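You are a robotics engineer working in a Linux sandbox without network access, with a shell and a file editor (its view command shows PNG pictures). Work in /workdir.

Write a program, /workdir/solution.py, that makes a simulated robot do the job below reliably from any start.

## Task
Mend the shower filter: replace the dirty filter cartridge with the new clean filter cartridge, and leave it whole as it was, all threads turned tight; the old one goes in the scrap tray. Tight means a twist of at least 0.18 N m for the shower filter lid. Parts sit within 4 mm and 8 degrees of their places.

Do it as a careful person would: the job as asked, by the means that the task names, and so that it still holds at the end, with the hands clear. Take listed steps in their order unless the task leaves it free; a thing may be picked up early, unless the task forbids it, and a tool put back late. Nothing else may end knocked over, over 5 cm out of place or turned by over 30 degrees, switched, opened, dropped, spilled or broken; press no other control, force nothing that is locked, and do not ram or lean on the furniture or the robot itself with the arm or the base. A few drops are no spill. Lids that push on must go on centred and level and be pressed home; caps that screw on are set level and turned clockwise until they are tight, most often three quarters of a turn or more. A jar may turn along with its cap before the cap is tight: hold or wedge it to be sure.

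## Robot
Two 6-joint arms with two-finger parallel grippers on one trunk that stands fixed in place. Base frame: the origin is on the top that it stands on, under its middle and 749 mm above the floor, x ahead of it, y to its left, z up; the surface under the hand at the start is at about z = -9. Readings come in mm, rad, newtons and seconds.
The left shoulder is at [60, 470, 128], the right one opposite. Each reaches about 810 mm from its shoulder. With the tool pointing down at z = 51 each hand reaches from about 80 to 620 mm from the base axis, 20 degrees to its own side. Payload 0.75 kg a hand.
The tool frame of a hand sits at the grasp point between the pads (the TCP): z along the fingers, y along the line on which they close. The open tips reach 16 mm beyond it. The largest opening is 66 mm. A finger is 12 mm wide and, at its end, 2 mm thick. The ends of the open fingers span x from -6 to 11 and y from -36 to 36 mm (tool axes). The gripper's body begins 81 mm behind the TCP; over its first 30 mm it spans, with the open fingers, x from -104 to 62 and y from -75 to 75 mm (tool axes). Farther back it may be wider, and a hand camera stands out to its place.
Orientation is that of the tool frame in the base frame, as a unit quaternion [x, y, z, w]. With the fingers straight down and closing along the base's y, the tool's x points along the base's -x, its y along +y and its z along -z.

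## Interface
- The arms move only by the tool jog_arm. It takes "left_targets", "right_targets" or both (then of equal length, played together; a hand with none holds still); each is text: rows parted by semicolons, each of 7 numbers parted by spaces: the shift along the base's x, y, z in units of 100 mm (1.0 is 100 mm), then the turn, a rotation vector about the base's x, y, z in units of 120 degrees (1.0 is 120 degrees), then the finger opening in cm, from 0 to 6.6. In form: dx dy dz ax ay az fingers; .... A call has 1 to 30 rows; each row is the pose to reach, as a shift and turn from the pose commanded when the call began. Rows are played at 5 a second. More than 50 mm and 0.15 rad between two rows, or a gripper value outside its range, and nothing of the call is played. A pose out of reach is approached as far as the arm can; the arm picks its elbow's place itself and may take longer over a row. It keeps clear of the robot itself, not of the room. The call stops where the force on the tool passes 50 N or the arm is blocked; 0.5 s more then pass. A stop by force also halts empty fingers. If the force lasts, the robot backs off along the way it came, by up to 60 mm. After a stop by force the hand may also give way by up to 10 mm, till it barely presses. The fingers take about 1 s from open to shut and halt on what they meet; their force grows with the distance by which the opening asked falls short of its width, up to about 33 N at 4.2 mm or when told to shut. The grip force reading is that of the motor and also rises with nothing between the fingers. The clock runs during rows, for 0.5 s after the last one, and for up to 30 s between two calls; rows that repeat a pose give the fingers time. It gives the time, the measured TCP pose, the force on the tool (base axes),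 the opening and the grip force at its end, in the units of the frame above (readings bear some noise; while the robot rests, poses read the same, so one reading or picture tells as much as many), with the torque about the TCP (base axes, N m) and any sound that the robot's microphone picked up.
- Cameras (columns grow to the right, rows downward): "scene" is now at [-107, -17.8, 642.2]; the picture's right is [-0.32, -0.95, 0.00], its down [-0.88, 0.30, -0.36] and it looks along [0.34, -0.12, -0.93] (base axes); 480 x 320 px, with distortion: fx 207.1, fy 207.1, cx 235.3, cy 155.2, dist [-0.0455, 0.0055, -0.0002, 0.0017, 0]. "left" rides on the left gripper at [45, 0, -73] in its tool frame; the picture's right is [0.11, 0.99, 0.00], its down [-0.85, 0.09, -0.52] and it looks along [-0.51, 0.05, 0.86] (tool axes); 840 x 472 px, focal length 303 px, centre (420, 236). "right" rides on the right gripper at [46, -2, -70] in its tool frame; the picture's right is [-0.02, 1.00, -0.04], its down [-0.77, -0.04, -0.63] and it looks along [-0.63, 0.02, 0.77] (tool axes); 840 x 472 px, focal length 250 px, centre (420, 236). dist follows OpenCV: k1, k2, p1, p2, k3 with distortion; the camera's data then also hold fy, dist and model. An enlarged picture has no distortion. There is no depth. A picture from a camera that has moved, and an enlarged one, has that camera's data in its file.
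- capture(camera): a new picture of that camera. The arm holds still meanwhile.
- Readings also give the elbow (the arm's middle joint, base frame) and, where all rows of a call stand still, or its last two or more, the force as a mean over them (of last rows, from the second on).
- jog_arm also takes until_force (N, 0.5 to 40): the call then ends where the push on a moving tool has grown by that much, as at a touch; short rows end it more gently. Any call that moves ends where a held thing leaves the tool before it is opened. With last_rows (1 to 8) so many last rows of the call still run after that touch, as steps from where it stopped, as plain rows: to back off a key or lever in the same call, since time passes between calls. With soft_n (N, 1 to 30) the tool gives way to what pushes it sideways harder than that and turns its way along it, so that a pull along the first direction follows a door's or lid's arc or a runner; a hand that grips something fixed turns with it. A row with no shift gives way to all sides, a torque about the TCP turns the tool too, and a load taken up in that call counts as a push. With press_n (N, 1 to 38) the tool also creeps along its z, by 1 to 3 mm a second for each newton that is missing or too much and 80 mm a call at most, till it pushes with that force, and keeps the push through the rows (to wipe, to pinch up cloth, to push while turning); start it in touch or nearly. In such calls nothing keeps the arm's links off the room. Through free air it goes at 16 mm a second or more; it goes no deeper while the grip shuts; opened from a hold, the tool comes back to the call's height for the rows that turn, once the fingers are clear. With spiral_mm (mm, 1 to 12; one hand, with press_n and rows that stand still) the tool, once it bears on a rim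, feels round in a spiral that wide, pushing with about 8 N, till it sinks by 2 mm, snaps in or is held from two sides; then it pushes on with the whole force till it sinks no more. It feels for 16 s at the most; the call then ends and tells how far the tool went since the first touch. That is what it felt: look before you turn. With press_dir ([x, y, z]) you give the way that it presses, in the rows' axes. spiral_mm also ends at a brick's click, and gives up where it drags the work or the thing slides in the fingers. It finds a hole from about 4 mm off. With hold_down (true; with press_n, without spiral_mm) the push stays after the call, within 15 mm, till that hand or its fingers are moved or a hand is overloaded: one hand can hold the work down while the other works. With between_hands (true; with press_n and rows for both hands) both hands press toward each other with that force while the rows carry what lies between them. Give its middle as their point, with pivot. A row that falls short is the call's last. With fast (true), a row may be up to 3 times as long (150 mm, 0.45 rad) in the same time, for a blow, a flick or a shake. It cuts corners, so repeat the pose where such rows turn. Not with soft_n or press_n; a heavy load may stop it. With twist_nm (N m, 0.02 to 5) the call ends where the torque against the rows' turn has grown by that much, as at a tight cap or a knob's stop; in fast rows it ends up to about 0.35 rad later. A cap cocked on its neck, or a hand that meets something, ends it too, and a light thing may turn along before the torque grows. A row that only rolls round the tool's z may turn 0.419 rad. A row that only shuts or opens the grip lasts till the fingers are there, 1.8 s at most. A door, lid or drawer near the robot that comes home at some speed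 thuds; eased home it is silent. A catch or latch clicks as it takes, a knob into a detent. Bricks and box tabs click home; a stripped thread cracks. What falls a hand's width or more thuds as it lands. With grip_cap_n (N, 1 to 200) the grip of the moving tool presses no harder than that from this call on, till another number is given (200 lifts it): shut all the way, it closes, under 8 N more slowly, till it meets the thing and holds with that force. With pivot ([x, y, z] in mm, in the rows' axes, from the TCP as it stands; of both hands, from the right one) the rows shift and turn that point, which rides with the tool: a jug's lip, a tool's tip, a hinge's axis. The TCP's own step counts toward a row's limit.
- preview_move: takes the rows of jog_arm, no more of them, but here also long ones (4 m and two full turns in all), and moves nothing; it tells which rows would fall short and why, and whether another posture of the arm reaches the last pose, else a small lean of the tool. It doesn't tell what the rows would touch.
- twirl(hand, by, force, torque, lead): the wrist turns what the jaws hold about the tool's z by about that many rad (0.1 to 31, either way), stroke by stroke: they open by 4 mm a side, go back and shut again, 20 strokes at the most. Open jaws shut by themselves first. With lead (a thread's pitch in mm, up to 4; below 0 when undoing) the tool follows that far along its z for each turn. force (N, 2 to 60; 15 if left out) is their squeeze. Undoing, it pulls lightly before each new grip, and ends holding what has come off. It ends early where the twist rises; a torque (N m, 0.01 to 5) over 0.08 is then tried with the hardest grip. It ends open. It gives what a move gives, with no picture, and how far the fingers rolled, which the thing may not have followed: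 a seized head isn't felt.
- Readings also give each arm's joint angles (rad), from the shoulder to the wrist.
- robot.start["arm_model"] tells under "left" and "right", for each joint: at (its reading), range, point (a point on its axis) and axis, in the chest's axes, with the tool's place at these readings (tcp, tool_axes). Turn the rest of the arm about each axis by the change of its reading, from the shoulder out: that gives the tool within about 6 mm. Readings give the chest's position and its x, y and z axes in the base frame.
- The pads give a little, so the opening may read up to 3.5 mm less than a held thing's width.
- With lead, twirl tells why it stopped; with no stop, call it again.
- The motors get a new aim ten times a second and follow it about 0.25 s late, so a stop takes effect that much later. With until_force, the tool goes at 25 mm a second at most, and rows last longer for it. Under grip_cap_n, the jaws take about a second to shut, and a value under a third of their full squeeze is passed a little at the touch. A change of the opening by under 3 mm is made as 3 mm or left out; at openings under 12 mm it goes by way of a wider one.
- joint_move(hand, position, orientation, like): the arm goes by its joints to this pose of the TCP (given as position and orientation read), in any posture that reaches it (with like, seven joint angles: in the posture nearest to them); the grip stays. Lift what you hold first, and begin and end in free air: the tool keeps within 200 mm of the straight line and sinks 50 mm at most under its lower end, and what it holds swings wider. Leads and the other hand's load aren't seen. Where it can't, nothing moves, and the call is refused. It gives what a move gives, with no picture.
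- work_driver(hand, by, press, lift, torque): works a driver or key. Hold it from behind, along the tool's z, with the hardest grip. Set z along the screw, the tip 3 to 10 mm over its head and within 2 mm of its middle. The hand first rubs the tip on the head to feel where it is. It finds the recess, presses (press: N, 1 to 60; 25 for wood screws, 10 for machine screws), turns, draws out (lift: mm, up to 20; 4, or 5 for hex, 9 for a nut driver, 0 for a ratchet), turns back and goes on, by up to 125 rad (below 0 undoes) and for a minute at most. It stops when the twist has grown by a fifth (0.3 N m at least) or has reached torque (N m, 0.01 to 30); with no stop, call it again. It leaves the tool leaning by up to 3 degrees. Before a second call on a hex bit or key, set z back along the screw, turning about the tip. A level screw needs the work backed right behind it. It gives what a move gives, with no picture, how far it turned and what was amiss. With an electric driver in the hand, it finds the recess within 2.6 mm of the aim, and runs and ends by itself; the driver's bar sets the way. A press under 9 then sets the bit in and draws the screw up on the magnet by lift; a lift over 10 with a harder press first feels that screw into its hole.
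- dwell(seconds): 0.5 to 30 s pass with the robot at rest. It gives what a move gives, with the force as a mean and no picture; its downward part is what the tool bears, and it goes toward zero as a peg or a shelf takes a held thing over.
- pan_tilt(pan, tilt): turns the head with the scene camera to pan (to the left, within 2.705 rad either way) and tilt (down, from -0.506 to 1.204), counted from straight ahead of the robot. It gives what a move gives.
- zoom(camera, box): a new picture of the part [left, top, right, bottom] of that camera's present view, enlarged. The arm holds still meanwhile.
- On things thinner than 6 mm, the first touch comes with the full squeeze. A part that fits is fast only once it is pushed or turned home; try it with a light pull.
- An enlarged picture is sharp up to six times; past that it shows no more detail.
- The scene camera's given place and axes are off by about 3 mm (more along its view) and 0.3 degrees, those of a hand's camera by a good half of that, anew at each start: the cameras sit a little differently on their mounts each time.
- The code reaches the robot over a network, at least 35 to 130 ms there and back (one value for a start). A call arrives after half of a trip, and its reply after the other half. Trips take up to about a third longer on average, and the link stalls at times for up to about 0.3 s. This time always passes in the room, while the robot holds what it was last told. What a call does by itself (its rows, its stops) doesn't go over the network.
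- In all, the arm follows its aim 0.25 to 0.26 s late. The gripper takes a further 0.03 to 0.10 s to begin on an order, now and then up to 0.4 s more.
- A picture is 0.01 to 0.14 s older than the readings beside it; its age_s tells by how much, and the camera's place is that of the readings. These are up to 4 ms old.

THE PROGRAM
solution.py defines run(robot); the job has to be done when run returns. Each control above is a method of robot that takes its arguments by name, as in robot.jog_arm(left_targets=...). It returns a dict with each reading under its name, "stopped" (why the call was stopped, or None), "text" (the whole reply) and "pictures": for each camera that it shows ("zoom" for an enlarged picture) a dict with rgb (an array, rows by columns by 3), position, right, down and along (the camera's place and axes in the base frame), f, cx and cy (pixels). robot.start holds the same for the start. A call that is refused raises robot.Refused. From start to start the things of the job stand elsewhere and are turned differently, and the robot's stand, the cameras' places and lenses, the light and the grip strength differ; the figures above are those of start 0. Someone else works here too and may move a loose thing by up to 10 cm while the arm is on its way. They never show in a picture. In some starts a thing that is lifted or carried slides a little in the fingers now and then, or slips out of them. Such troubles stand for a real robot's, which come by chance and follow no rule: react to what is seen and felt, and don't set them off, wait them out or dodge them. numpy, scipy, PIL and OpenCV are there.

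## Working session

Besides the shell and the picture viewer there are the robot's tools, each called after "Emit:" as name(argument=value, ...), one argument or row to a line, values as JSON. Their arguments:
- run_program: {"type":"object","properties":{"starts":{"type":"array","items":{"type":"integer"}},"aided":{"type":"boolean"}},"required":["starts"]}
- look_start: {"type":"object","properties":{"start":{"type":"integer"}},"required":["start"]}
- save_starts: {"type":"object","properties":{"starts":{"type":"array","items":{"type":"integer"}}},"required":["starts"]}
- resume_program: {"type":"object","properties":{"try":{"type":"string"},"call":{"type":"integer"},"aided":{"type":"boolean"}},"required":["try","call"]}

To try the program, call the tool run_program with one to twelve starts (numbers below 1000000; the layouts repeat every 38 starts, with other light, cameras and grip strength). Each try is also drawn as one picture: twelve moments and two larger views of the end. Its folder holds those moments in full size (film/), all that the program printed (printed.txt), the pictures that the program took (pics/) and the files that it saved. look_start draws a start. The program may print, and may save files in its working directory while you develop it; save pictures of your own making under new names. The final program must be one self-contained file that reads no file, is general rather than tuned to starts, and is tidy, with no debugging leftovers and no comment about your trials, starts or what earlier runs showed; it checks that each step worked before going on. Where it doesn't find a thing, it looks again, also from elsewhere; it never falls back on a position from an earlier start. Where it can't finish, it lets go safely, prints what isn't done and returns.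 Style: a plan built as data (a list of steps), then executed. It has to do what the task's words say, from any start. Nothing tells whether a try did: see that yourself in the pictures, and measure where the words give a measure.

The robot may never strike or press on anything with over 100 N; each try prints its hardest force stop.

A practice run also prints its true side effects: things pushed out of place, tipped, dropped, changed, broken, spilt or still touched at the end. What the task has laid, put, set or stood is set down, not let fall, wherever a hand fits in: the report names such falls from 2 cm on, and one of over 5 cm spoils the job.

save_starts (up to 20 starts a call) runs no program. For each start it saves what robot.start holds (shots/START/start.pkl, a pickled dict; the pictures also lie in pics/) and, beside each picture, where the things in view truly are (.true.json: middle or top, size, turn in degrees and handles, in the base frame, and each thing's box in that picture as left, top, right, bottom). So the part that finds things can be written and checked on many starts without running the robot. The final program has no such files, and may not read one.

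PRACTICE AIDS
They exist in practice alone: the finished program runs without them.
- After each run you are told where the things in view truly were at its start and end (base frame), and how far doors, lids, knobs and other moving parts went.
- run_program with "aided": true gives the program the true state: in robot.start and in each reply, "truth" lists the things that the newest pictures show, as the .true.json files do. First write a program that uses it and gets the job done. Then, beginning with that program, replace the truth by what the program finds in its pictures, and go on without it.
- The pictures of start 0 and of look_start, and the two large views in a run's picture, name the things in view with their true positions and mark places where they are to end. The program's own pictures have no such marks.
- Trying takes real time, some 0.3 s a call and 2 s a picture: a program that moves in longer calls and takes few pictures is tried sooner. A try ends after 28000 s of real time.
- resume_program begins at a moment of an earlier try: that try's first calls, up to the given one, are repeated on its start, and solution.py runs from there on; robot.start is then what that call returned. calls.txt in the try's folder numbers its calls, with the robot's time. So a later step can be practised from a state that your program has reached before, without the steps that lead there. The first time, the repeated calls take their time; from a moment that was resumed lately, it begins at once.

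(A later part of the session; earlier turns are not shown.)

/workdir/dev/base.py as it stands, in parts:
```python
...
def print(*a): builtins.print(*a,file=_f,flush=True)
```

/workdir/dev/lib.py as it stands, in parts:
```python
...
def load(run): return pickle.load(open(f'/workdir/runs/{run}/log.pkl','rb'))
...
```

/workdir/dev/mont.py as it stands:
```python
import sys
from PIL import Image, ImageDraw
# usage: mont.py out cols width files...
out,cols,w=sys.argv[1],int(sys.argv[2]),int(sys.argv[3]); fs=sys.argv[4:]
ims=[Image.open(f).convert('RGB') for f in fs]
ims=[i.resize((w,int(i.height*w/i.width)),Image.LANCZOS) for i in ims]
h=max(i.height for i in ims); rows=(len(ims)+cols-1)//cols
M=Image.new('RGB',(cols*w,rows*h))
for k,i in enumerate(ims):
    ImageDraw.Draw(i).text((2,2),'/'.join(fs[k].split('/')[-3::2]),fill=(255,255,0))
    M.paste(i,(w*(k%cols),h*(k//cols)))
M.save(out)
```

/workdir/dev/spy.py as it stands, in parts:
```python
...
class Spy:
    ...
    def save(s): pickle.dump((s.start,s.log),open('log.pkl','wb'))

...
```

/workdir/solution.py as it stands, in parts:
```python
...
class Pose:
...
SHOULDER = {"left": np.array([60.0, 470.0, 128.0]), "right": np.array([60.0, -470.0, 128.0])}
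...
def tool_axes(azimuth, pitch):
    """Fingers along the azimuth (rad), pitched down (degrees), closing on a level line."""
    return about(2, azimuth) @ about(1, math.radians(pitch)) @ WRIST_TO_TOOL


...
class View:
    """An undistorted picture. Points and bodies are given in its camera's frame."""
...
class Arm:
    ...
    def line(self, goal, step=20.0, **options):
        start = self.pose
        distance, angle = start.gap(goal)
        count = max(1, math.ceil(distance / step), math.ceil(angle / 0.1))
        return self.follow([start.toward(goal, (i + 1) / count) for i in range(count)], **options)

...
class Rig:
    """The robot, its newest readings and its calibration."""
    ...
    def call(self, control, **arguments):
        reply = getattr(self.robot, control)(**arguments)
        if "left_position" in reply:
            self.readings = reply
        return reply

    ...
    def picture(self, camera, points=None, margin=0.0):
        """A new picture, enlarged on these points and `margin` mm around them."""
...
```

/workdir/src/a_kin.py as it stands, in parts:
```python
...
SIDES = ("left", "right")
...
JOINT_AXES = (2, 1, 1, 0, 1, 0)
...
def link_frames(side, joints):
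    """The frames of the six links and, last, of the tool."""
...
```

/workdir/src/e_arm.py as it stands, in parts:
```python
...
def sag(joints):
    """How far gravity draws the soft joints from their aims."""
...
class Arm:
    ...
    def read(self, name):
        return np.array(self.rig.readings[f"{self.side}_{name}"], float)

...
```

```bash
cd /workdir && cat > dev/ctl4.py <<'EOF'
exec(open('/workdir/dev/lib.py').read())
for f in sorted(glob.glob('/workdir/runs/*/D.pkl')):
  D=pickle.load(open(f,'rb'))
  for h in SIDES:
    d=[x for x in D if x[0]==h]
    qa=np.array([x[1] for x in d]); qm=np.array([x[2] for x in d])
    tau=[]
    for x in d:
        F=link_frames(h,x[2]); tau.append([(np.cross(F[4].p-f_.p,x[3])/1000+x[4])@f_.R[:,a] for f_,a in zip(F,JOINT_AXES)])
    tau=np.array(tau); lead=np.degrees(qa-qm+np.array([sag(q) for q in qm])); mv=np.degrees(np.diff(qm,axis=0,prepend=qm[:1])); da=np.degrees(np.diff(qa,axis=0,prepend=qa[:1]))
    amp=np.array([x[6] for x in d]); n=np.array([x[5] for x in d])
    print(f,h)
    for j in range(6):
        p,m=da[:,j]>1,da[:,j]<-1
        c=np.polyfit(tau[:,j],lead[:,j],1); r=lead[:,j]-np.polyval(c,tau[:,j])
        print(j,'+ %.2f~%.2f - %.2f~%.2f tau+ %.2f tau- %.2f fit'%(lead[p,j].mean(),lead[p,j].std(),lead[m,j].mean(),lead[m,j].std(),tau[p,j].mean(),tau[m,j].mean()),c,'res %.2f'%r.std(),'dres by amp',np.array([np.diff(r)[amp[1:]==a].std() for a in (.1,.3,1,3)]),'by n',np.array([np.diff(r)[n[1:]==a].std() for a in (1,2,6)]))
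EOF
python dev/ctl4.py
```

```text
/workdir/runs/020_start12/D.pkl left
0 + 0.34~0.13 - -0.20~0.11 tau+ -0.14 tau- 0.18 fit [-0.65  0.12] res 0.19 dres by amp [0.18 0.22 0.24 0.38] by n [0.21 0.3  0.26]
1 + 0.34~0.10 - -0.52~0.13 tau+ -0.84 tau- 1.36 fit [-0.35  0.02] res 0.16 dres by amp [0.14 0.19 0.27 0.17] by n [0.15 0.22 0.22]
2 + 0.36~0.17 - -0.67~0.17 tau+ -0.94 tau- 1.32 fit [-0.38 -0.07] res 0.16 dres by amp [0.15 0.14 0.25 0.26] by n [0.23 0.18 0.21]
3 + 0.20~0.10 - -0.09~0.12 tau+ -0.04 tau- 0.06 fit [-1.12 -0.01] res 0.14 dres by amp [0.14 0.2  0.13 0.18] by n [0.2  0.14 0.16]
4 + 0.21~0.10 - -0.09~0.21 tau+ -0.10 tau- 0.09 fit [-0.52  0.05] res 0.17 dres by amp [0.14 0.17 0.27 0.26] by n [0.21 0.2  0.23]
5 + 0.33~0.18 - -0.04~0.19 tau+ -0.09 tau- 0.09 fit [-1.71  0.19] res 0.18 dres by amp [0.11 0.24 0.14 0.29] by n [0.18 0.22 0.22]
/workdir/runs/020_start12/D.pkl right
0 + 0.35~0.10 - -0.47~0.16 tau+ -0.33 tau- 0.34 fit [-0.78 -0.02] res 0.21 dres by amp [0.23 0.21 0.22 0.4 ] by n [0.2  0.3  0.29]
1 + 0.40~0.09 - -0.56~0.15 tau+ -0.80 tau- 1.50 fit [-0.35  0.  ] res 0.16 dres by amp [0.16 0.14 0.2  0.21] by n [0.18 0.18 0.17]
2 + 0.32~0.10 - -0.50~0.09 tau+ -0.87 tau- 1.31 fit [-0.33 -0.01] res 0.14 dres by amp [0.15 0.21 0.18 0.15] by n [0.17 0.16 0.19]
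3 + 0.30~0.14 - -0.14~0.12 tau+ -0.08 tau- 0.08 fit [-1.69  0.04] res 0.15 dres by amp [0.17 0.21 0.15 0.27] by n [0.2  0.21 0.19]
4 + 0.18~0.14 - -0.14~0.11 tau+ -0.11 tau- 0.12 fit [-0.54  0.02] res 0.19 dres by amp [0.13 0.24 0.22 0.27] by n [0.2  0.22 0.22]
5 + 0.26~0.13 - -0.30~0.22 tau+ -0.07 tau- 0.09 fit [-2.17  0.03] res 0.18 dres by amp [0.15 0.25 0.23 0.35] by n [0.23 0.22 0.25]
/workdir/runs/020_start2/D.pkl left
0 + 0.46~0.13 - -0.26~0.10 tau+ -0.33 tau- 0.34 fit [-0.73  0.1 ] res 0.18 dres by amp [0.2  0.2  0.31 0.24] by n [0.26 0.24 0.22]
1 + 0.37~0.09 - -0.67~0.15 tau+ -0.85 tau- 1.40 fit [-0.36 -0.05] res 0.17 dres by amp [0.18 0.2  0.26 0.23] by n [0.22 0.23 0.21]
2 + 0.28~0.12 - -0.54~0.12 tau+ -0.82 tau- 1.18 fit [-0.36 -0.04] res 0.17 dres by amp [0.16 0.13 0.21 0.28] by n [0.21 0.19 0.2 ]
3 + 0.10~0.07 - -0.25~0.14 tau+ -0.06 tau- 0.07 fit [-1.83 -0.09] res 0.12 dres by amp [0.14 0.14 0.18 0.16] by n [0.18 0.13 0.15]
4 + 0.29~0.17 - 0.02~0.22 tau+ -0.08 tau- 0.09 fit [-0.87  0.13] res 0.18 dres by amp [0.19 0.21 0.19 0.27] by n [0.23 0.23 0.19]
5 + 0.52~0.16 - -0.12~0.13 tau+ -0.10 tau- 0.10 fit [-2.77  0.24] res 0.17 dres by amp [0.18 0.24 0.24 0.23] by n [0.24 0.2  0.22]
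/workdir/runs/020_start2/D.pkl right
0 + 0.22~0.11 - -0.36~0.10 tau+ -0.23 tau- 0.27 fit [-0.73 -0.08] res 0.17 dres by amp [0.16 0.18 0.2  0.28] by n [0.24 0.19 0.21]
1 + 0.35~0.12 - -0.54~0.13 tau+ -0.75 tau- 1.47 fit [-0.34 -0.05] res 0.14 dres by amp [0.17 0.18 0.18 0.24] by n [0.19 0.19 0.21]
2 + 0.45~0.13 - -0.47~0.17 tau+ -0.85 tau- 1.18 fit [-0.38  0.08] res 0.17 dres by amp [0.17 0.19 0.18 0.28] by n [0.19 0.22 0.2 ]
3 + 0.24~0.12 - -0.07~0.08 tau+ -0.06 tau- 0.07 fit [-1.37  0.06] res 0.12 dres by amp [0.1  0.14 0.16 0.19] by n [0.15 0.13 0.16]
4 + 0.10~0.14 - -0.23~0.11 tau+ -0.06 tau- 0.08 fit [-0.72 -0.04] res 0.18 dres by amp [0.18 0.19 0.19 0.24] by n [0.18 0.22 0.21]
5 + 0.31~0.16 - -0.28~0.17 tau+ -0.07 tau- 0.09 fit [-2.14  0.06] res 0.19 dres by amp [0.19 0.23 0.26 0.35] by n [0.27 0.21 0.29]
```

```bash
cd /workdir && cat > dev/exp6.py <<'EOF'
def run(robot):
    robot=Spy(robot)
    try: main(robot)
    finally: robot.save()
def main(robot):
    rig=Rig(robot)
    for h in SIDES:
        A=rig.arms[h]; A.line(Pose(SHOULDER[h]+[210,0,150],tool_axes(0,90)),step=30)
    rig.call('pan_tilt',pan=0,tilt=1.2)
    rig.lenses['scene']=View(rig.call('capture',camera='scene')['pictures']['scene'],'scene')
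    rig.picture('scene',np.array([[x,y,0] for x in (-80,480) for y in (-400,400)],float))
    for x in (40,230):
        for y in (-230,0,230):
            rig.picture('scene',np.array([[x,y,0],[x,y,130.]]),135)
    rig.call('pan_tilt',pan=2.7,tilt=1.2); rig.call('capture',camera='scene')
EOF
cat src/[a-e]_*.py dev/spy.py dev/exp6.py > solution.py
```

```text
(no output)
```

Emit:
run_program(
  starts=[0,1,2,3,4,5,6,7,8,9,10,11],
  aided=true,
)

```text
start 0: the program ran to its end; ended at 9 s after 13 calls; force stops 0; side effects: none; picture: runs/021_start0/film.png
truly, at the start (base frame, mm): shower filter housing middle [200.0, -145.0, 27.0], turned -102.0 degrees; clean filter cartridge middle [92.0, -26.0, 35.0], turned -13.0 degrees; shower filter lid middle [200.0, -145.0, 87.0], turned -151.0 degrees; scrap tray top [68.0, -215.0, -5.0], turned 13.0 degrees; leaflet middle [427.0, -119.0, 133.0], turned -60.0 degrees; scrap tray middle [68.0, -215.0, 6.0], turned 13.0 degrees
truly, at the end (base frame, mm): clean filter cartridge middle [92.0, -26.0, 35.0], turned -13.0 degrees; leaflet middle [427.0, -119.0, 133.0], turned -60.0 degrees

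start 1: the program ran to its end; ended at 11 s after 13 calls; force stops 0; side effects: none; picture: runs/021_start1/film.png
truly, at the start (base frame, mm): shower filter housing middle [200.0, 39.0, 41.0], turned 75.0 degrees; clean filter cartridge middle [222.0, 189.0, 50.0], turned 126.0 degrees; shower filter lid middle [200.0, 39.0, 108.0], turned -173.0 degrees; dirty filter cartridge middle [200.0, 39.0, 65.0], turned 75.0 degrees; scrap tray top [88.0, -157.0, 3.0], turned 80.0 degrees; scrap tray middle [88.0, -157.0, 13.0], turned 80.0 degrees
truly, at the end (base frame, mm): shower filter housing middle [200.0, 39.0, 41.0], turned 75.0 degrees; clean filter cartridge middle [222.0, 189.0, 50.0], turned 126.0 degrees; shower filter lid middle [200.0, 39.0, 108.0], turned -173.0 degrees; dirty filter cartridge middle [200.0, 39.0, 65.0], turned 75.0 degrees

start 2: the program ran to its end; ended at 9 s after 13 calls; force stops 0; side effects: none; picture: runs/021_start2/film.png
truly, at the start (base frame, mm): shower filter housing middle [113.0, 176.0, 33.0], turned 115.0 degrees; clean filter cartridge middle [167.0, 35.0, 42.0], turned 172.0 degrees; shower filter lid middle [113.0, 176.0, 99.0], turned -14.0 degrees; scrap tray top [50.0, -160.0, -4.0], turned 87.0 degrees
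truly, at the end (base frame, mm): shower filter housing middle [113.0, 176.0, 33.0], turned 115.0 degrees; clean filter cartridge middle [167.0, 35.0, 42.0], turned 172.0 degrees; shower filter lid middle [113.0, 176.0, 99.0], turned -14.0 degrees; dirty filter cartridge middle [113.0, 176.0, 57.0], turned 115.0 degrees

start 3: the program ran to its end; ended at 9 s after 13 calls; force stops 0; side effects: none; picture: runs/021_start3/film.png
truly, at the start (base frame, mm): shower filter housing middle [257.0, -142.0, 35.0], turned -94.0 degrees; clean filter cartridge middle [167.0, -198.0, 44.0], turned -93.0 degrees; shower filter lid middle [257.0, -142.0, 96.0], turned -94.0 degrees; dirty filter cartridge middle [257.0, -142.0, 57.0], turned -94.0 degrees; scrap tray top [101.0, 179.0, 1.0], turned -88.0 degrees; leaflet middle [524.0, -117.0, 130.0], turned -82.0 degrees
truly, at the end (base frame, mm): shower filter housing middle [257.0, -142.0, 35.0], turned -94.0 degrees; shower filter lid middle [257.0, -142.0, 96.0], turned -94.0 degrees; dirty filter cartridge middle [257.0, -142.0, 57.0], turned -94.0 degrees; scrap tray top [101.0, 179.0, 1.0], turned -88.0 degrees; scrap tray middle [101.0, 179.0, 12.0], turned -88.0 degrees

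start 4: the program ran to its end; ended at 11 s after 13 calls; force stops 0; side effects: none; picture: runs/021_start4/film.png
truly, at the start (base frame, mm): shower filter housing middle [94.0, -129.0, 34.0], turned -60.0 degrees; clean filter cartridge middle [200.0, 126.0, 42.0], turned 70.0 degrees; shower filter lid middle [94.0, -129.0, 97.0], turned 1.0 degrees; scrap tray top [22.0, 218.0, -2.0], turned -67.0 degrees; leaflet middle [373.0, 163.0, 131.0], turned -62.0 degrees; scrap tray middle [22.0, 218.0, 9.0], turned -67.0 degrees
truly, at the end (base frame, mm): clean filter cartridge middle [200.0, 126.0, 42.0], turned 70.0 degrees; scrap tray top [22.0, 218.0, -2.0], turned -67.0 degrees; leaflet middle [373.0, 163.0, 131.0], turned -62.0 degrees

start 5: the program ran to its end; ended at 8 s after 13 calls; force stops 0; side effects: none; picture: runs/021_start5/film.png
truly, at the start (base frame, mm): shower filter housing middle [90.0, 54.0, 29.0], turned -107.0 degrees; clean filter cartridge middle [184.0, -16.0, 37.0], turned -68.0 degrees; shower filter lid middle [90.0, 54.0, 87.0], turned -107.0 degrees; scrap tray top [105.0, 168.0, -3.0], turned 1.0 degrees; leaflet middle [405.0, 94.0, 133.0], turned -89.0 degrees
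truly, at the end (base frame, mm): clean filter cartridge middle [184.0, -16.0, 37.0], turned -68.0 degrees; shower filter lid middle [90.0, 54.0, 87.0], turned -107.0 degrees; scrap tray top [105.0, 168.0, -3.0], turned 1.0 degrees; scrap tray middle [105.0, 168.0, 9.0], turned 1.0 degrees; leaflet middle [405.0, 94.0, 133.0], turned -89.0 degrees

start 6: the program ran to its end; ended at 8 s after 13 calls; force stops 0; side effects: none; picture: runs/021_start6/film.png
truly, at the start (base frame, mm): shower filter housing middle [106.0, -87.0, 38.0], turned -133.0 degrees; clean filter cartridge middle [134.0, -290.0, 47.0], turned -90.0 degrees; shower filter lid middle [106.0, -87.0, 104.0], turned -133.0 degrees; scrap tray top [124.0, 207.0, 1.0], turned -87.0 degrees; scrap tray middle [124.0, 207.0, 13.0], turned -87.0 degrees
truly, at the end (base frame, mm): scrap tray top [124.0, 207.0, 1.0], turned -87.0 degrees; scrap tray middle [124.0, 207.0, 13.0], turned -87.0 degrees

start 7: the program ran to its end; ended at 11 s after 13 calls; force stops 0; side effects: none; picture: runs/021_start7/film.png
truly, at the start (base frame, mm): shower filter housing middle [97.0, -77.0, 32.0], turned -101.0 degrees; clean filter cartridge middle [250.0, 147.0, 40.0], turned 43.0 degrees; shower filter lid middle [97.0, -77.0, 95.0], turned 150.0 degrees; scrap tray top [96.0, 206.0, -3.0], turned 68.0 degrees; leaflet middle [443.0, 212.0, 135.0], turned -87.0 degrees; scrap tray middle [96.0, 206.0, 9.0], turned 68.0 degrees
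truly, at the end (base frame, mm): clean filter cartridge middle [250.0, 147.0, 40.0], turned 43.0 degrees; scrap tray top [96.0, 206.0, -3.0], turned 68.0 degrees; leaflet middle [443.0, 212.0, 135.0], turned -87.0 degrees; scrap tray middle [96.0, 206.0, 9.0], turned 68.0 degrees

start 8: the program ran to its end; ended at 9 s after 13 calls; force stops 0; side effects: none; picture: runs/021_start8/film.png
truly, at the start (base frame, mm): shower filter housing middle [199.0, -115.0, 31.0], turned -141.0 degrees; clean filter cartridge middle [107.0, -126.0, 39.0], turned -108.0 degrees; shower filter lid middle [199.0, -115.0, 90.0], turned 30.0 degrees; dirty filter cartridge middle [199.0, -115.0, 52.0], turned -141.0 degrees; scrap tray top [48.0, 158.0, -2.0], turned -90.0 degrees; leaflet middle [422.0, -152.0, 122.0], turned -87.0 degrees
truly, at the end (base frame, mm): leaflet middle [422.0, -152.0, 122.0], turned -87.0 degrees

start 9: the program ran to its end; ended at 11 s after 13 calls; force stops 0; side effects: none; picture: runs/021_start9/film.png
truly, at the start (base frame, mm): shower filter housing middle [111.0, 0.0, 37.0], turned 105.0 degrees; clean filter cartridge middle [202.0, 188.0, 45.0], turned -126.0 degrees; shower filter lid middle [111.0, 0.0, 98.0], turned 105.0 degrees; scrap tray top [158.0, -169.0, 3.0], turned -161.0 degrees; scrap tray middle [158.0, -169.0, 14.0], turned -161.0 degrees
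truly, at the end (base frame, mm): shower filter housing middle [111.0, 0.0, 37.0], turned 105.0 degrees; clean filter cartridge middle [202.0, 188.0, 45.0], turned -126.0 degrees; shower filter lid middle [111.0, 0.0, 98.0], turned 105.0 degrees; dirty filter cartridge middle [111.0, 0.0, 59.0], turned 105.0 degrees; scrap tray middle [158.0, -169.0, 14.0], turned -161.0 degrees

start 10: the program ran to its end; ended at 9 s after 13 calls; force stops 0; side effects: none; picture: runs/021_start10/film.png
truly, at the start (base frame, mm): shower filter housing middle [211.0, -149.0, 32.0], turned -53.0 degrees; clean filter cartridge middle [107.0, -132.0, 40.0], turned -49.0 degrees; shower filter lid middle [211.0, -149.0, 92.0], turned -53.0 degrees; dirty filter cartridge middle [211.0, -149.0, 54.0], turned -53.0 degrees; scrap tray top [141.0, 72.0, -3.0], turned -74.0 degrees; leaflet middle [452.0, -67.0, 125.0], turned -93.0 degrees
truly, at the end (base frame, mm): shower filter housing middle [211.0, -149.0, 32.0], turned -53.0 degrees; shower filter lid middle [211.0, -149.0, 92.0], turned -53.0 degrees; dirty filter cartridge middle [211.0, -149.0, 54.0], turned -53.0 degrees; scrap tray top [141.0, 72.0, -3.0], turned -74.0 degrees

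start 11: the program ran to its end; ended at 12 s after 13 calls; force stops 0; side effects: none; picture: runs/021_start11/film.png
truly, at the start (base frame, mm): shower filter housing middle [162.0, 78.0, 36.0], turned 176.0 degrees; clean filter cartridge middle [181.0, -47.0, 44.0], turned -13.0 degrees; shower filter lid middle [162.0, 78.0, 100.0], turned -27.0 degrees; dirty filter cartridge middle [162.0, 78.0, 58.0], turned 176.0 degrees; scrap tray top [212.0, -170.0, 0.0], turned 106.0 degrees; scrap tray middle [212.0, -170.0, 11.0], turned 106.0 degrees
truly, at the end (base frame, mm): shower filter housing middle [162.0, 78.0, 36.0], turned 176.0 degrees; shower filter lid middle [162.0, 78.0, 100.0], turned -27.0 degrees; dirty filter cartridge middle [162.0, 78.0, 58.0], turned 176.0 degrees; scrap tray top [212.0, -170.0, 0.0], turned 106.0 degrees; scrap tray middle [212.0, -170.0, 11.0], turned 106.0 degrees
```

Emit:
run_program(
  starts=[12,13,14,15,16,17,18,19,20,21,22,25],
  aided=true,
)

```text
start 12: the program ran to its end; ended at 9 s after 13 calls; force stops 0; side effects: none; picture: runs/022_start12/film.png
truly, at the start (base frame, mm): shower filter housing middle [132.0, 137.0, 32.0], turned 74.0 degrees; clean filter cartridge middle [238.0, 145.0, 41.0], turned -79.0 degrees; shower filter lid middle [132.0, 137.0, 96.0], turned 74.0 degrees; dirty filter cartridge middle [132.0, 137.0, 55.0], turned 74.0 degrees; scrap tray top [189.0, -146.0, -4.0], turned 88.0 degrees; scrap tray middle [189.0, -146.0, 6.0], turned 88.0 degrees
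truly, at the end (base frame, mm): shower filter housing middle [132.0, 137.0, 32.0], turned 74.0 degrees; clean filter cartridge middle [238.0, 145.0, 41.0], turned -79.0 degrees; shower filter lid middle [132.0, 137.0, 96.0], turned 74.0 degrees; dirty filter cartridge middle [132.0, 137.0, 55.0], turned 74.0 degrees; scrap tray top [189.0, -146.0, -4.0], turned 88.0 degrees; scrap tray middle [189.0, -146.0, 6.0], turned 88.0 degrees

start 13: the program ran to its end; ended at 8 s after 13 calls; force stops 0; side effects: none; picture: runs/022_start13/film.png
truly, at the start (base frame, mm): shower filter housing middle [212.0, -108.0, 37.0], turned -97.0 degrees; clean filter cartridge middle [163.0, -201.0, 46.0], turned -118.0 degrees; shower filter lid middle [212.0, -108.0, 104.0], turned -97.0 degrees; dirty filter cartridge middle [212.0, -108.0, 61.0], turned -97.0 degrees; scrap tray top [97.0, 134.0, -1.0], turned -91.0 degrees
truly, at the end (base frame, mm): shower filter housing middle [212.0, -108.0, 37.0], turned -97.0 degrees; scrap tray top [97.0, 134.0, -1.0], turned -91.0 degrees

start 14: the program ran to its end; ended at 9 s after 13 calls; force stops 0; side effects: none; picture: runs/022_start14/film.png
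truly, at the start (base frame, mm): shower filter housing middle [109.0, 112.0, 37.0], turned 113.0 degrees; clean filter cartridge middle [115.0, 254.0, 45.0], turned 7.0 degrees; shower filter lid middle [109.0, 112.0, 101.0], turned 59.0 degrees; scrap tray top [217.0, -151.0, 2.0], turned 110.0 degrees; scrap tray middle [217.0, -151.0, 12.0], turned 110.0 degrees
truly, at the end (base frame, mm): shower filter housing middle [109.0, 112.0, 37.0], turned 113.0 degrees; clean filter cartridge middle [115.0, 254.0, 45.0], turned 7.0 degrees; shower filter lid middle [109.0, 112.0, 101.0], turned 59.0 degrees; dirty filter cartridge middle [109.0, 112.0, 59.0], turned 113.0 degrees; scrap tray top [217.0, -151.0, 2.0], turned 110.0 degrees; scrap tray middle [217.0, -151.0, 12.0], turned 110.0 degrees

start 15: the program ran to its end; ended at 8 s after 13 calls; force stops 0; side effects: none; picture: runs/022_start15/film.png
truly, at the start (base frame, mm): shower filter housing middle [189.0, 134.0, 40.0], turned -20.0 degrees; clean filter cartridge middle [175.0, -201.0, 49.0], turned -113.0 degrees; shower filter lid middle [189.0, 134.0, 107.0], turned -20.0 degrees; dirty filter cartridge middle [189.0, 134.0, 64.0], turned -20.0 degrees; scrap tray top [96.0, 239.0, 2.0], turned -84.0 degrees
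truly, at the end (base frame, mm): shower filter housing middle [189.0, 134.0, 40.0], turned -20.0 degrees; clean filter cartridge middle [175.0, -201.0, 49.0], turned -113.0 degrees; shower filter lid middle [189.0, 134.0, 107.0], turned -20.0 degrees; dirty filter cartridge middle [189.0, 134.0, 64.0], turned -20.0 degrees; scrap tray top [96.0, 239.0, 2.0], turned -84.0 degrees; scrap tray middle [96.0, 239.0, 14.0], turned -84.0 degrees; leaflet middle [443.0, 133.0, 121.0], turned -84.0 degrees

start 16: the program ran to its end; ended at 12 s after 13 calls; force stops 0; side effects: none; picture: runs/022_start16/film.png
truly, at the start (base frame, mm): shower filter housing middle [157.0, -68.0, 39.0], turned -55.0 degrees; clean filter cartridge middle [68.0, -184.0, 48.0], turned 63.0 degrees; shower filter lid middle [157.0, -68.0, 104.0], turned -84.0 degrees; dirty filter cartridge middle [157.0, -68.0, 62.0], turned -55.0 degrees; scrap tray top [95.0, 175.0, 3.0], turned -99.0 degrees; leaflet middle [342.0, -44.0, 134.0], turned -91.0 degrees; scrap tray middle [95.0, 175.0, 14.0], turned -99.0 degrees
truly, at the end (base frame, mm): scrap tray top [95.0, 175.0, 3.0], turned -99.0 degrees; scrap tray middle [95.0, 175.0, 14.0], turned -99.0 degrees

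start 17: the program ran to its end; ended at 11 s after 13 calls; force stops 0; side effects: none; picture: runs/022_start17/film.png
truly, at the start (base frame, mm): shower filter housing middle [164.0, 42.0, 35.0], turned 59.0 degrees; clean filter cartridge middle [23.0, 136.0, 43.0], turned -86.0 degrees; shower filter lid middle [164.0, 42.0, 94.0], turned -125.0 degrees; scrap tray top [113.0, -204.0, 2.0], turned 88.0 degrees; scrap tray middle [113.0, -204.0, 12.0], turned 88.0 degrees
truly, at the end (base frame, mm): shower filter housing middle [164.0, 42.0, 35.0], turned 59.0 degrees; clean filter cartridge middle [23.0, 136.0, 43.0], turned -86.0 degrees; shower filter lid middle [164.0, 42.0, 94.0], turned -125.0 degrees; dirty filter cartridge middle [164.0, 42.0, 56.0], turned 59.0 degrees

start 18: the program ran to its end; ended at 8 s after 13 calls; force stops 0; side effects: none; picture: runs/022_start18/film.png
truly, at the start (base frame, mm): shower filter housing middle [8.0, 162.0, 31.0], turned 135.0 degrees; clean filter cartridge middle [0.0, 321.0, 40.0], turned -19.0 degrees; shower filter lid middle [8.0, 162.0, 95.0], turned -176.0 degrees; scrap tray top [135.0, -98.0, -3.0], turned 105.0 degrees
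truly, at the end (base frame, mm): shower filter housing middle [8.0, 162.0, 31.0], turned 135.0 degrees; clean filter cartridge middle [0.0, 321.0, 40.0], turned -19.0 degrees; shower filter lid middle [8.0, 162.0, 95.0], turned -176.0 degrees; dirty filter cartridge middle [8.0, 162.0, 54.0], turned 135.0 degrees

start 19: the program ran to its end; ended at 8 s after 13 calls; force stops 0; side effects: none; picture: runs/022_start19/film.png
truly, at the start (base frame, mm): shower filter housing middle [9.0, 100.0, 36.0], turned 115.0 degrees; clean filter cartridge middle [260.0, 86.0, 44.0], turned -143.0 degrees; shower filter lid middle [9.0, 100.0, 97.0], turned -44.0 degrees; scrap tray top [133.0, -102.0, 2.0], turned 90.0 degrees
truly, at the end (base frame, mm): shower filter housing middle [9.0, 100.0, 36.0], turned 115.0 degrees; clean filter cartridge middle [260.0, 86.0, 44.0], turned -143.0 degrees; shower filter lid middle [9.0, 100.0, 97.0], turned -44.0 degrees; dirty filter cartridge middle [9.0, 100.0, 57.0], turned 115.0 degrees

start 20: the program ran to its end; ended at 8 s after 13 calls; force stops 0; side effects: none; picture: runs/022_start20/film.png
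truly, at the start (base frame, mm): shower filter housing middle [112.0, 130.0, 36.0], turned 100.0 degrees; clean filter cartridge middle [86.0, 222.0, 45.0], turned 82.0 degrees; shower filter lid middle [112.0, 130.0, 99.0], turned -86.0 degrees; scrap tray top [66.0, -168.0, 2.0], turned 103.0 degrees
truly, at the end (base frame, mm): shower filter housing middle [112.0, 130.0, 36.0], turned 100.0 degrees; clean filter cartridge middle [86.0, 222.0, 45.0], turned 82.0 degrees; shower filter lid middle [112.0, 130.0, 99.0], turned -86.0 degrees; dirty filter cartridge middle [112.0, 130.0, 58.0], turned 100.0 degrees

start 21: the program ran to its end; ended at 12 s after 13 calls; force stops 0; side effects: none; picture: runs/022_start21/film.png
truly, at the start (base frame, mm): shower filter housing middle [209.0, 3.0, 38.0], turned 78.0 degrees; clean filter cartridge middle [84.0, 59.0, 47.0], turned 177.0 degrees; shower filter lid middle [209.0, 3.0, 105.0], turned 78.0 degrees; dirty filter cartridge middle [209.0, 3.0, 63.0], turned 78.0 degrees; scrap tray top [30.0, -251.0, 0.0], turned 90.0 degrees; scrap tray middle [30.0, -251.0, 11.0], turned 90.0 degrees
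truly, at the end (base frame, mm): shower filter housing middle [209.0, 3.0, 38.0], turned 78.0 degrees; clean filter cartridge middle [84.0, 59.0, 47.0], turned 177.0 degrees; shower filter lid middle [209.0, 3.0, 105.0], turned 78.0 degrees; dirty filter cartridge middle [209.0, 3.0, 63.0], turned 78.0 degrees

start 22: the program ran to its end; ended at 9 s after 13 calls; force stops 0; side effects: none; picture: runs/022_start22/film.png
truly, at the start (base frame, mm): shower filter housing middle [121.0, -156.0, 37.0], turned -100.0 degrees; clean filter cartridge middle [171.0, -300.0, 45.0], turned 57.0 degrees; shower filter lid middle [121.0, -156.0, 97.0], turned -15.0 degrees; scrap tray top [130.0, 196.0, 3.0], turned -89.0 degrees; leaflet middle [419.0, -70.0, 139.0], turned -92.0 degrees; scrap tray middle [130.0, 196.0, 15.0], turned -89.0 degrees
truly, at the end (base frame, mm): scrap tray top [130.0, 196.0, 3.0], turned -89.0 degrees; scrap tray middle [130.0, 196.0, 15.0], turned -89.0 degrees

start 25: the program ran to its end; ended at 8 s after 13 calls; force stops 0; side effects: none; picture: runs/022_start25/film.png
truly, at the start (base frame, mm): shower filter housing middle [117.0, -181.0, 39.0], turned -170.0 degrees; clean filter cartridge middle [152.0, -98.0, 47.0], turned 3.0 degrees; shower filter lid middle [117.0, -181.0, 102.0], turned -69.0 degrees; scrap tray top [142.0, 149.0, 3.0], turned -84.0 degrees; leaflet middle [426.0, -101.0, 142.0], turned -78.0 degrees
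truly, at the end (base frame, mm): scrap tray top [142.0, 149.0, 3.0], turned -84.0 degrees; leaflet middle [426.0, -101.0, 142.0], turned -78.0 degrees; scrap tray middle [142.0, 149.0, 14.0], turned -84.0 degrees
```

Emit:
run_program(
  starts=[27,28,29,31,34,36],
  aided=true,
)

```text
start 27: the program ran to its end; ended at 9 s after 13 calls; force stops 0; side effects: none; picture: runs/023_start27/film.png
truly, at the start (base frame, mm): shower filter housing middle [84.0, 72.0, 31.0], turned -41.0 degrees; clean filter cartridge middle [109.0, -40.0, 39.0], turned -82.0 degrees; shower filter lid middle [84.0, 72.0, 89.0], turned -41.0 degrees; scrap tray top [41.0, 251.0, -1.0], turned -75.0 degrees; scrap tray middle [41.0, 251.0, 11.0], turned -75.0 degrees; leaflet middle [342.0, 26.0, 120.0], turned -91.0 degrees
truly, at the end (base frame, mm): shower filter lid middle [84.0, 72.0, 89.0], turned -41.0 degrees; scrap tray top [41.0, 251.0, -1.0], turned -75.0 degrees; scrap tray middle [41.0, 251.0, 11.0], turned -75.0 degrees

start 28: the program ran to its end; ended at 9 s after 13 calls; force stops 0; side effects: none; picture: runs/023_start28/film.png
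truly, at the start (base frame, mm): shower filter housing middle [42.0, 98.0, 34.0], turned 127.0 degrees; clean filter cartridge middle [124.0, 0.0, 43.0], turned 148.0 degrees; shower filter lid middle [42.0, 98.0, 95.0], turned -53.0 degrees; scrap tray top [49.0, -159.0, 1.0], turned 88.0 degrees
truly, at the end (base frame, mm): clean filter cartridge middle [124.0, 0.0, 43.0], turned 148.0 degrees; shower filter lid middle [42.0, 98.0, 95.0], turned -53.0 degrees

start 29: the program ran to its end; ended at 8 s after 13 calls; force stops 0; side effects: none; picture: runs/023_start29/film.png
truly, at the start (base frame, mm): shower filter housing middle [113.0, 106.0, 31.0], turned 120.0 degrees; clean filter cartridge middle [134.0, 230.0, 40.0], turned -53.0 degrees; shower filter lid middle [113.0, 106.0, 98.0], turned 114.0 degrees; scrap tray top [93.0, -166.0, -5.0], turned 78.0 degrees
truly, at the end (base frame, mm): shower filter housing middle [113.0, 106.0, 31.0], turned 120.0 degrees; clean filter cartridge middle [134.0, 230.0, 40.0], turned -53.0 degrees; shower filter lid middle [113.0, 106.0, 98.0], turned 114.0 degrees; dirty filter cartridge middle [113.0, 106.0, 54.0], turned 120.0 degrees; scrap tray middle [93.0, -166.0, 6.0], turned 78.0 degrees

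start 31: the program ran to its end; ended at 8 s after 13 calls; force stops 0; side effects: none; picture: runs/023_start31/film.png
truly, at the start (base frame, mm): shower filter housing middle [111.0, 95.0, 36.0], turned 94.0 degrees; clean filter cartridge middle [28.0, 173.0, 45.0], turned -82.0 degrees; shower filter lid middle [111.0, 95.0, 103.0], turned -28.0 degrees; scrap tray top [128.0, -118.0, 0.0], turned 93.0 degrees
truly, at the end (base frame, mm): shower filter housing middle [111.0, 95.0, 36.0], turned 94.0 degrees; shower filter lid middle [111.0, 95.0, 103.0], turned -28.0 degrees; dirty filter cartridge middle [111.0, 95.0, 60.0], turned 94.0 degrees

start 34: the program ran to its end; ended at 8 s after 13 calls; force stops 0; side effects: none; picture: runs/023_start34/film.png
truly, at the start (base frame, mm): shower filter housing middle [64.0, 187.0, 38.0], turned 126.0 degrees; clean filter cartridge middle [203.0, 55.0, 46.0], turned 79.0 degrees; shower filter lid middle [64.0, 187.0, 101.0], turned -73.0 degrees; scrap tray top [0.0, -178.0, 2.0], turned 90.0 degrees
truly, at the end (base frame, mm): shower filter housing middle [64.0, 187.0, 38.0], turned 126.0 degrees; clean filter cartridge middle [203.0, 55.0, 46.0], turned 79.0 degrees; shower filter lid middle [64.0, 187.0, 101.0], turned -73.0 degrees; dirty filter cartridge middle [64.0, 187.0, 60.0], turned 126.0 degrees

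start 36: the program ran to its end; ended at 11 s after 13 calls; force stops 0; side effects: none; picture: runs/023_start36/film.png
truly, at the start (base frame, mm): shower filter housing middle [126.0, -4.0, 37.0], turned -144.0 degrees; clean filter cartridge middle [10.0, -106.0, 46.0], turned 72.0 degrees; shower filter lid middle [126.0, -4.0, 99.0], turned 68.0 degrees; scrap tray top [122.0, 194.0, 4.0], turned -95.0 degrees; leaflet middle [363.0, -88.0, 122.0], turned -79.0 degrees; scrap tray middle [122.0, 194.0, 14.0], turned -95.0 degrees
truly, at the end (base frame, mm): shower filter housing middle [126.0, -4.0, 37.0], turned -144.0 degrees; shower filter lid middle [126.0, -4.0, 99.0], turned 68.0 degrees; dirty filter cartridge middle [126.0, -4.0, 59.0], turned -144.0 degrees; scrap tray top [122.0, 194.0, 4.0], turned -95.0 degrees; scrap tray middle [122.0, 194.0, 14.0], turned -95.0 degrees; leaflet middle [363.0, -88.0, 122.0], turned -79.0 degrees
```

```bash
cd /workdir && ls runs/021_start0/pics/*.png; python dev/mont.py dev/v.png 5 384 $(for r in runs/02[123]_*; do ls $r/pics/*zoom.png | head -1; done)
```

```text
runs/021_start0/pics/000_left.png
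runs/021_start0/pics/000_right.png
runs/021_start0/pics/000_scene.png
runs/021_start0/pics/004_scene.png
runs/021_start0/pics/005_zoom.png
runs/021_start0/pics/006_zoom.png
runs/021_start0/pics/007_zoom.png
runs/021_start0/pics/008_zoom.png
runs/021_start0/pics/009_zoom.png
runs/021_start0/pics/010_zoom.png
runs/021_start0/pics/011_zoom.png
runs/021_start0/pics/013_scene.png
```

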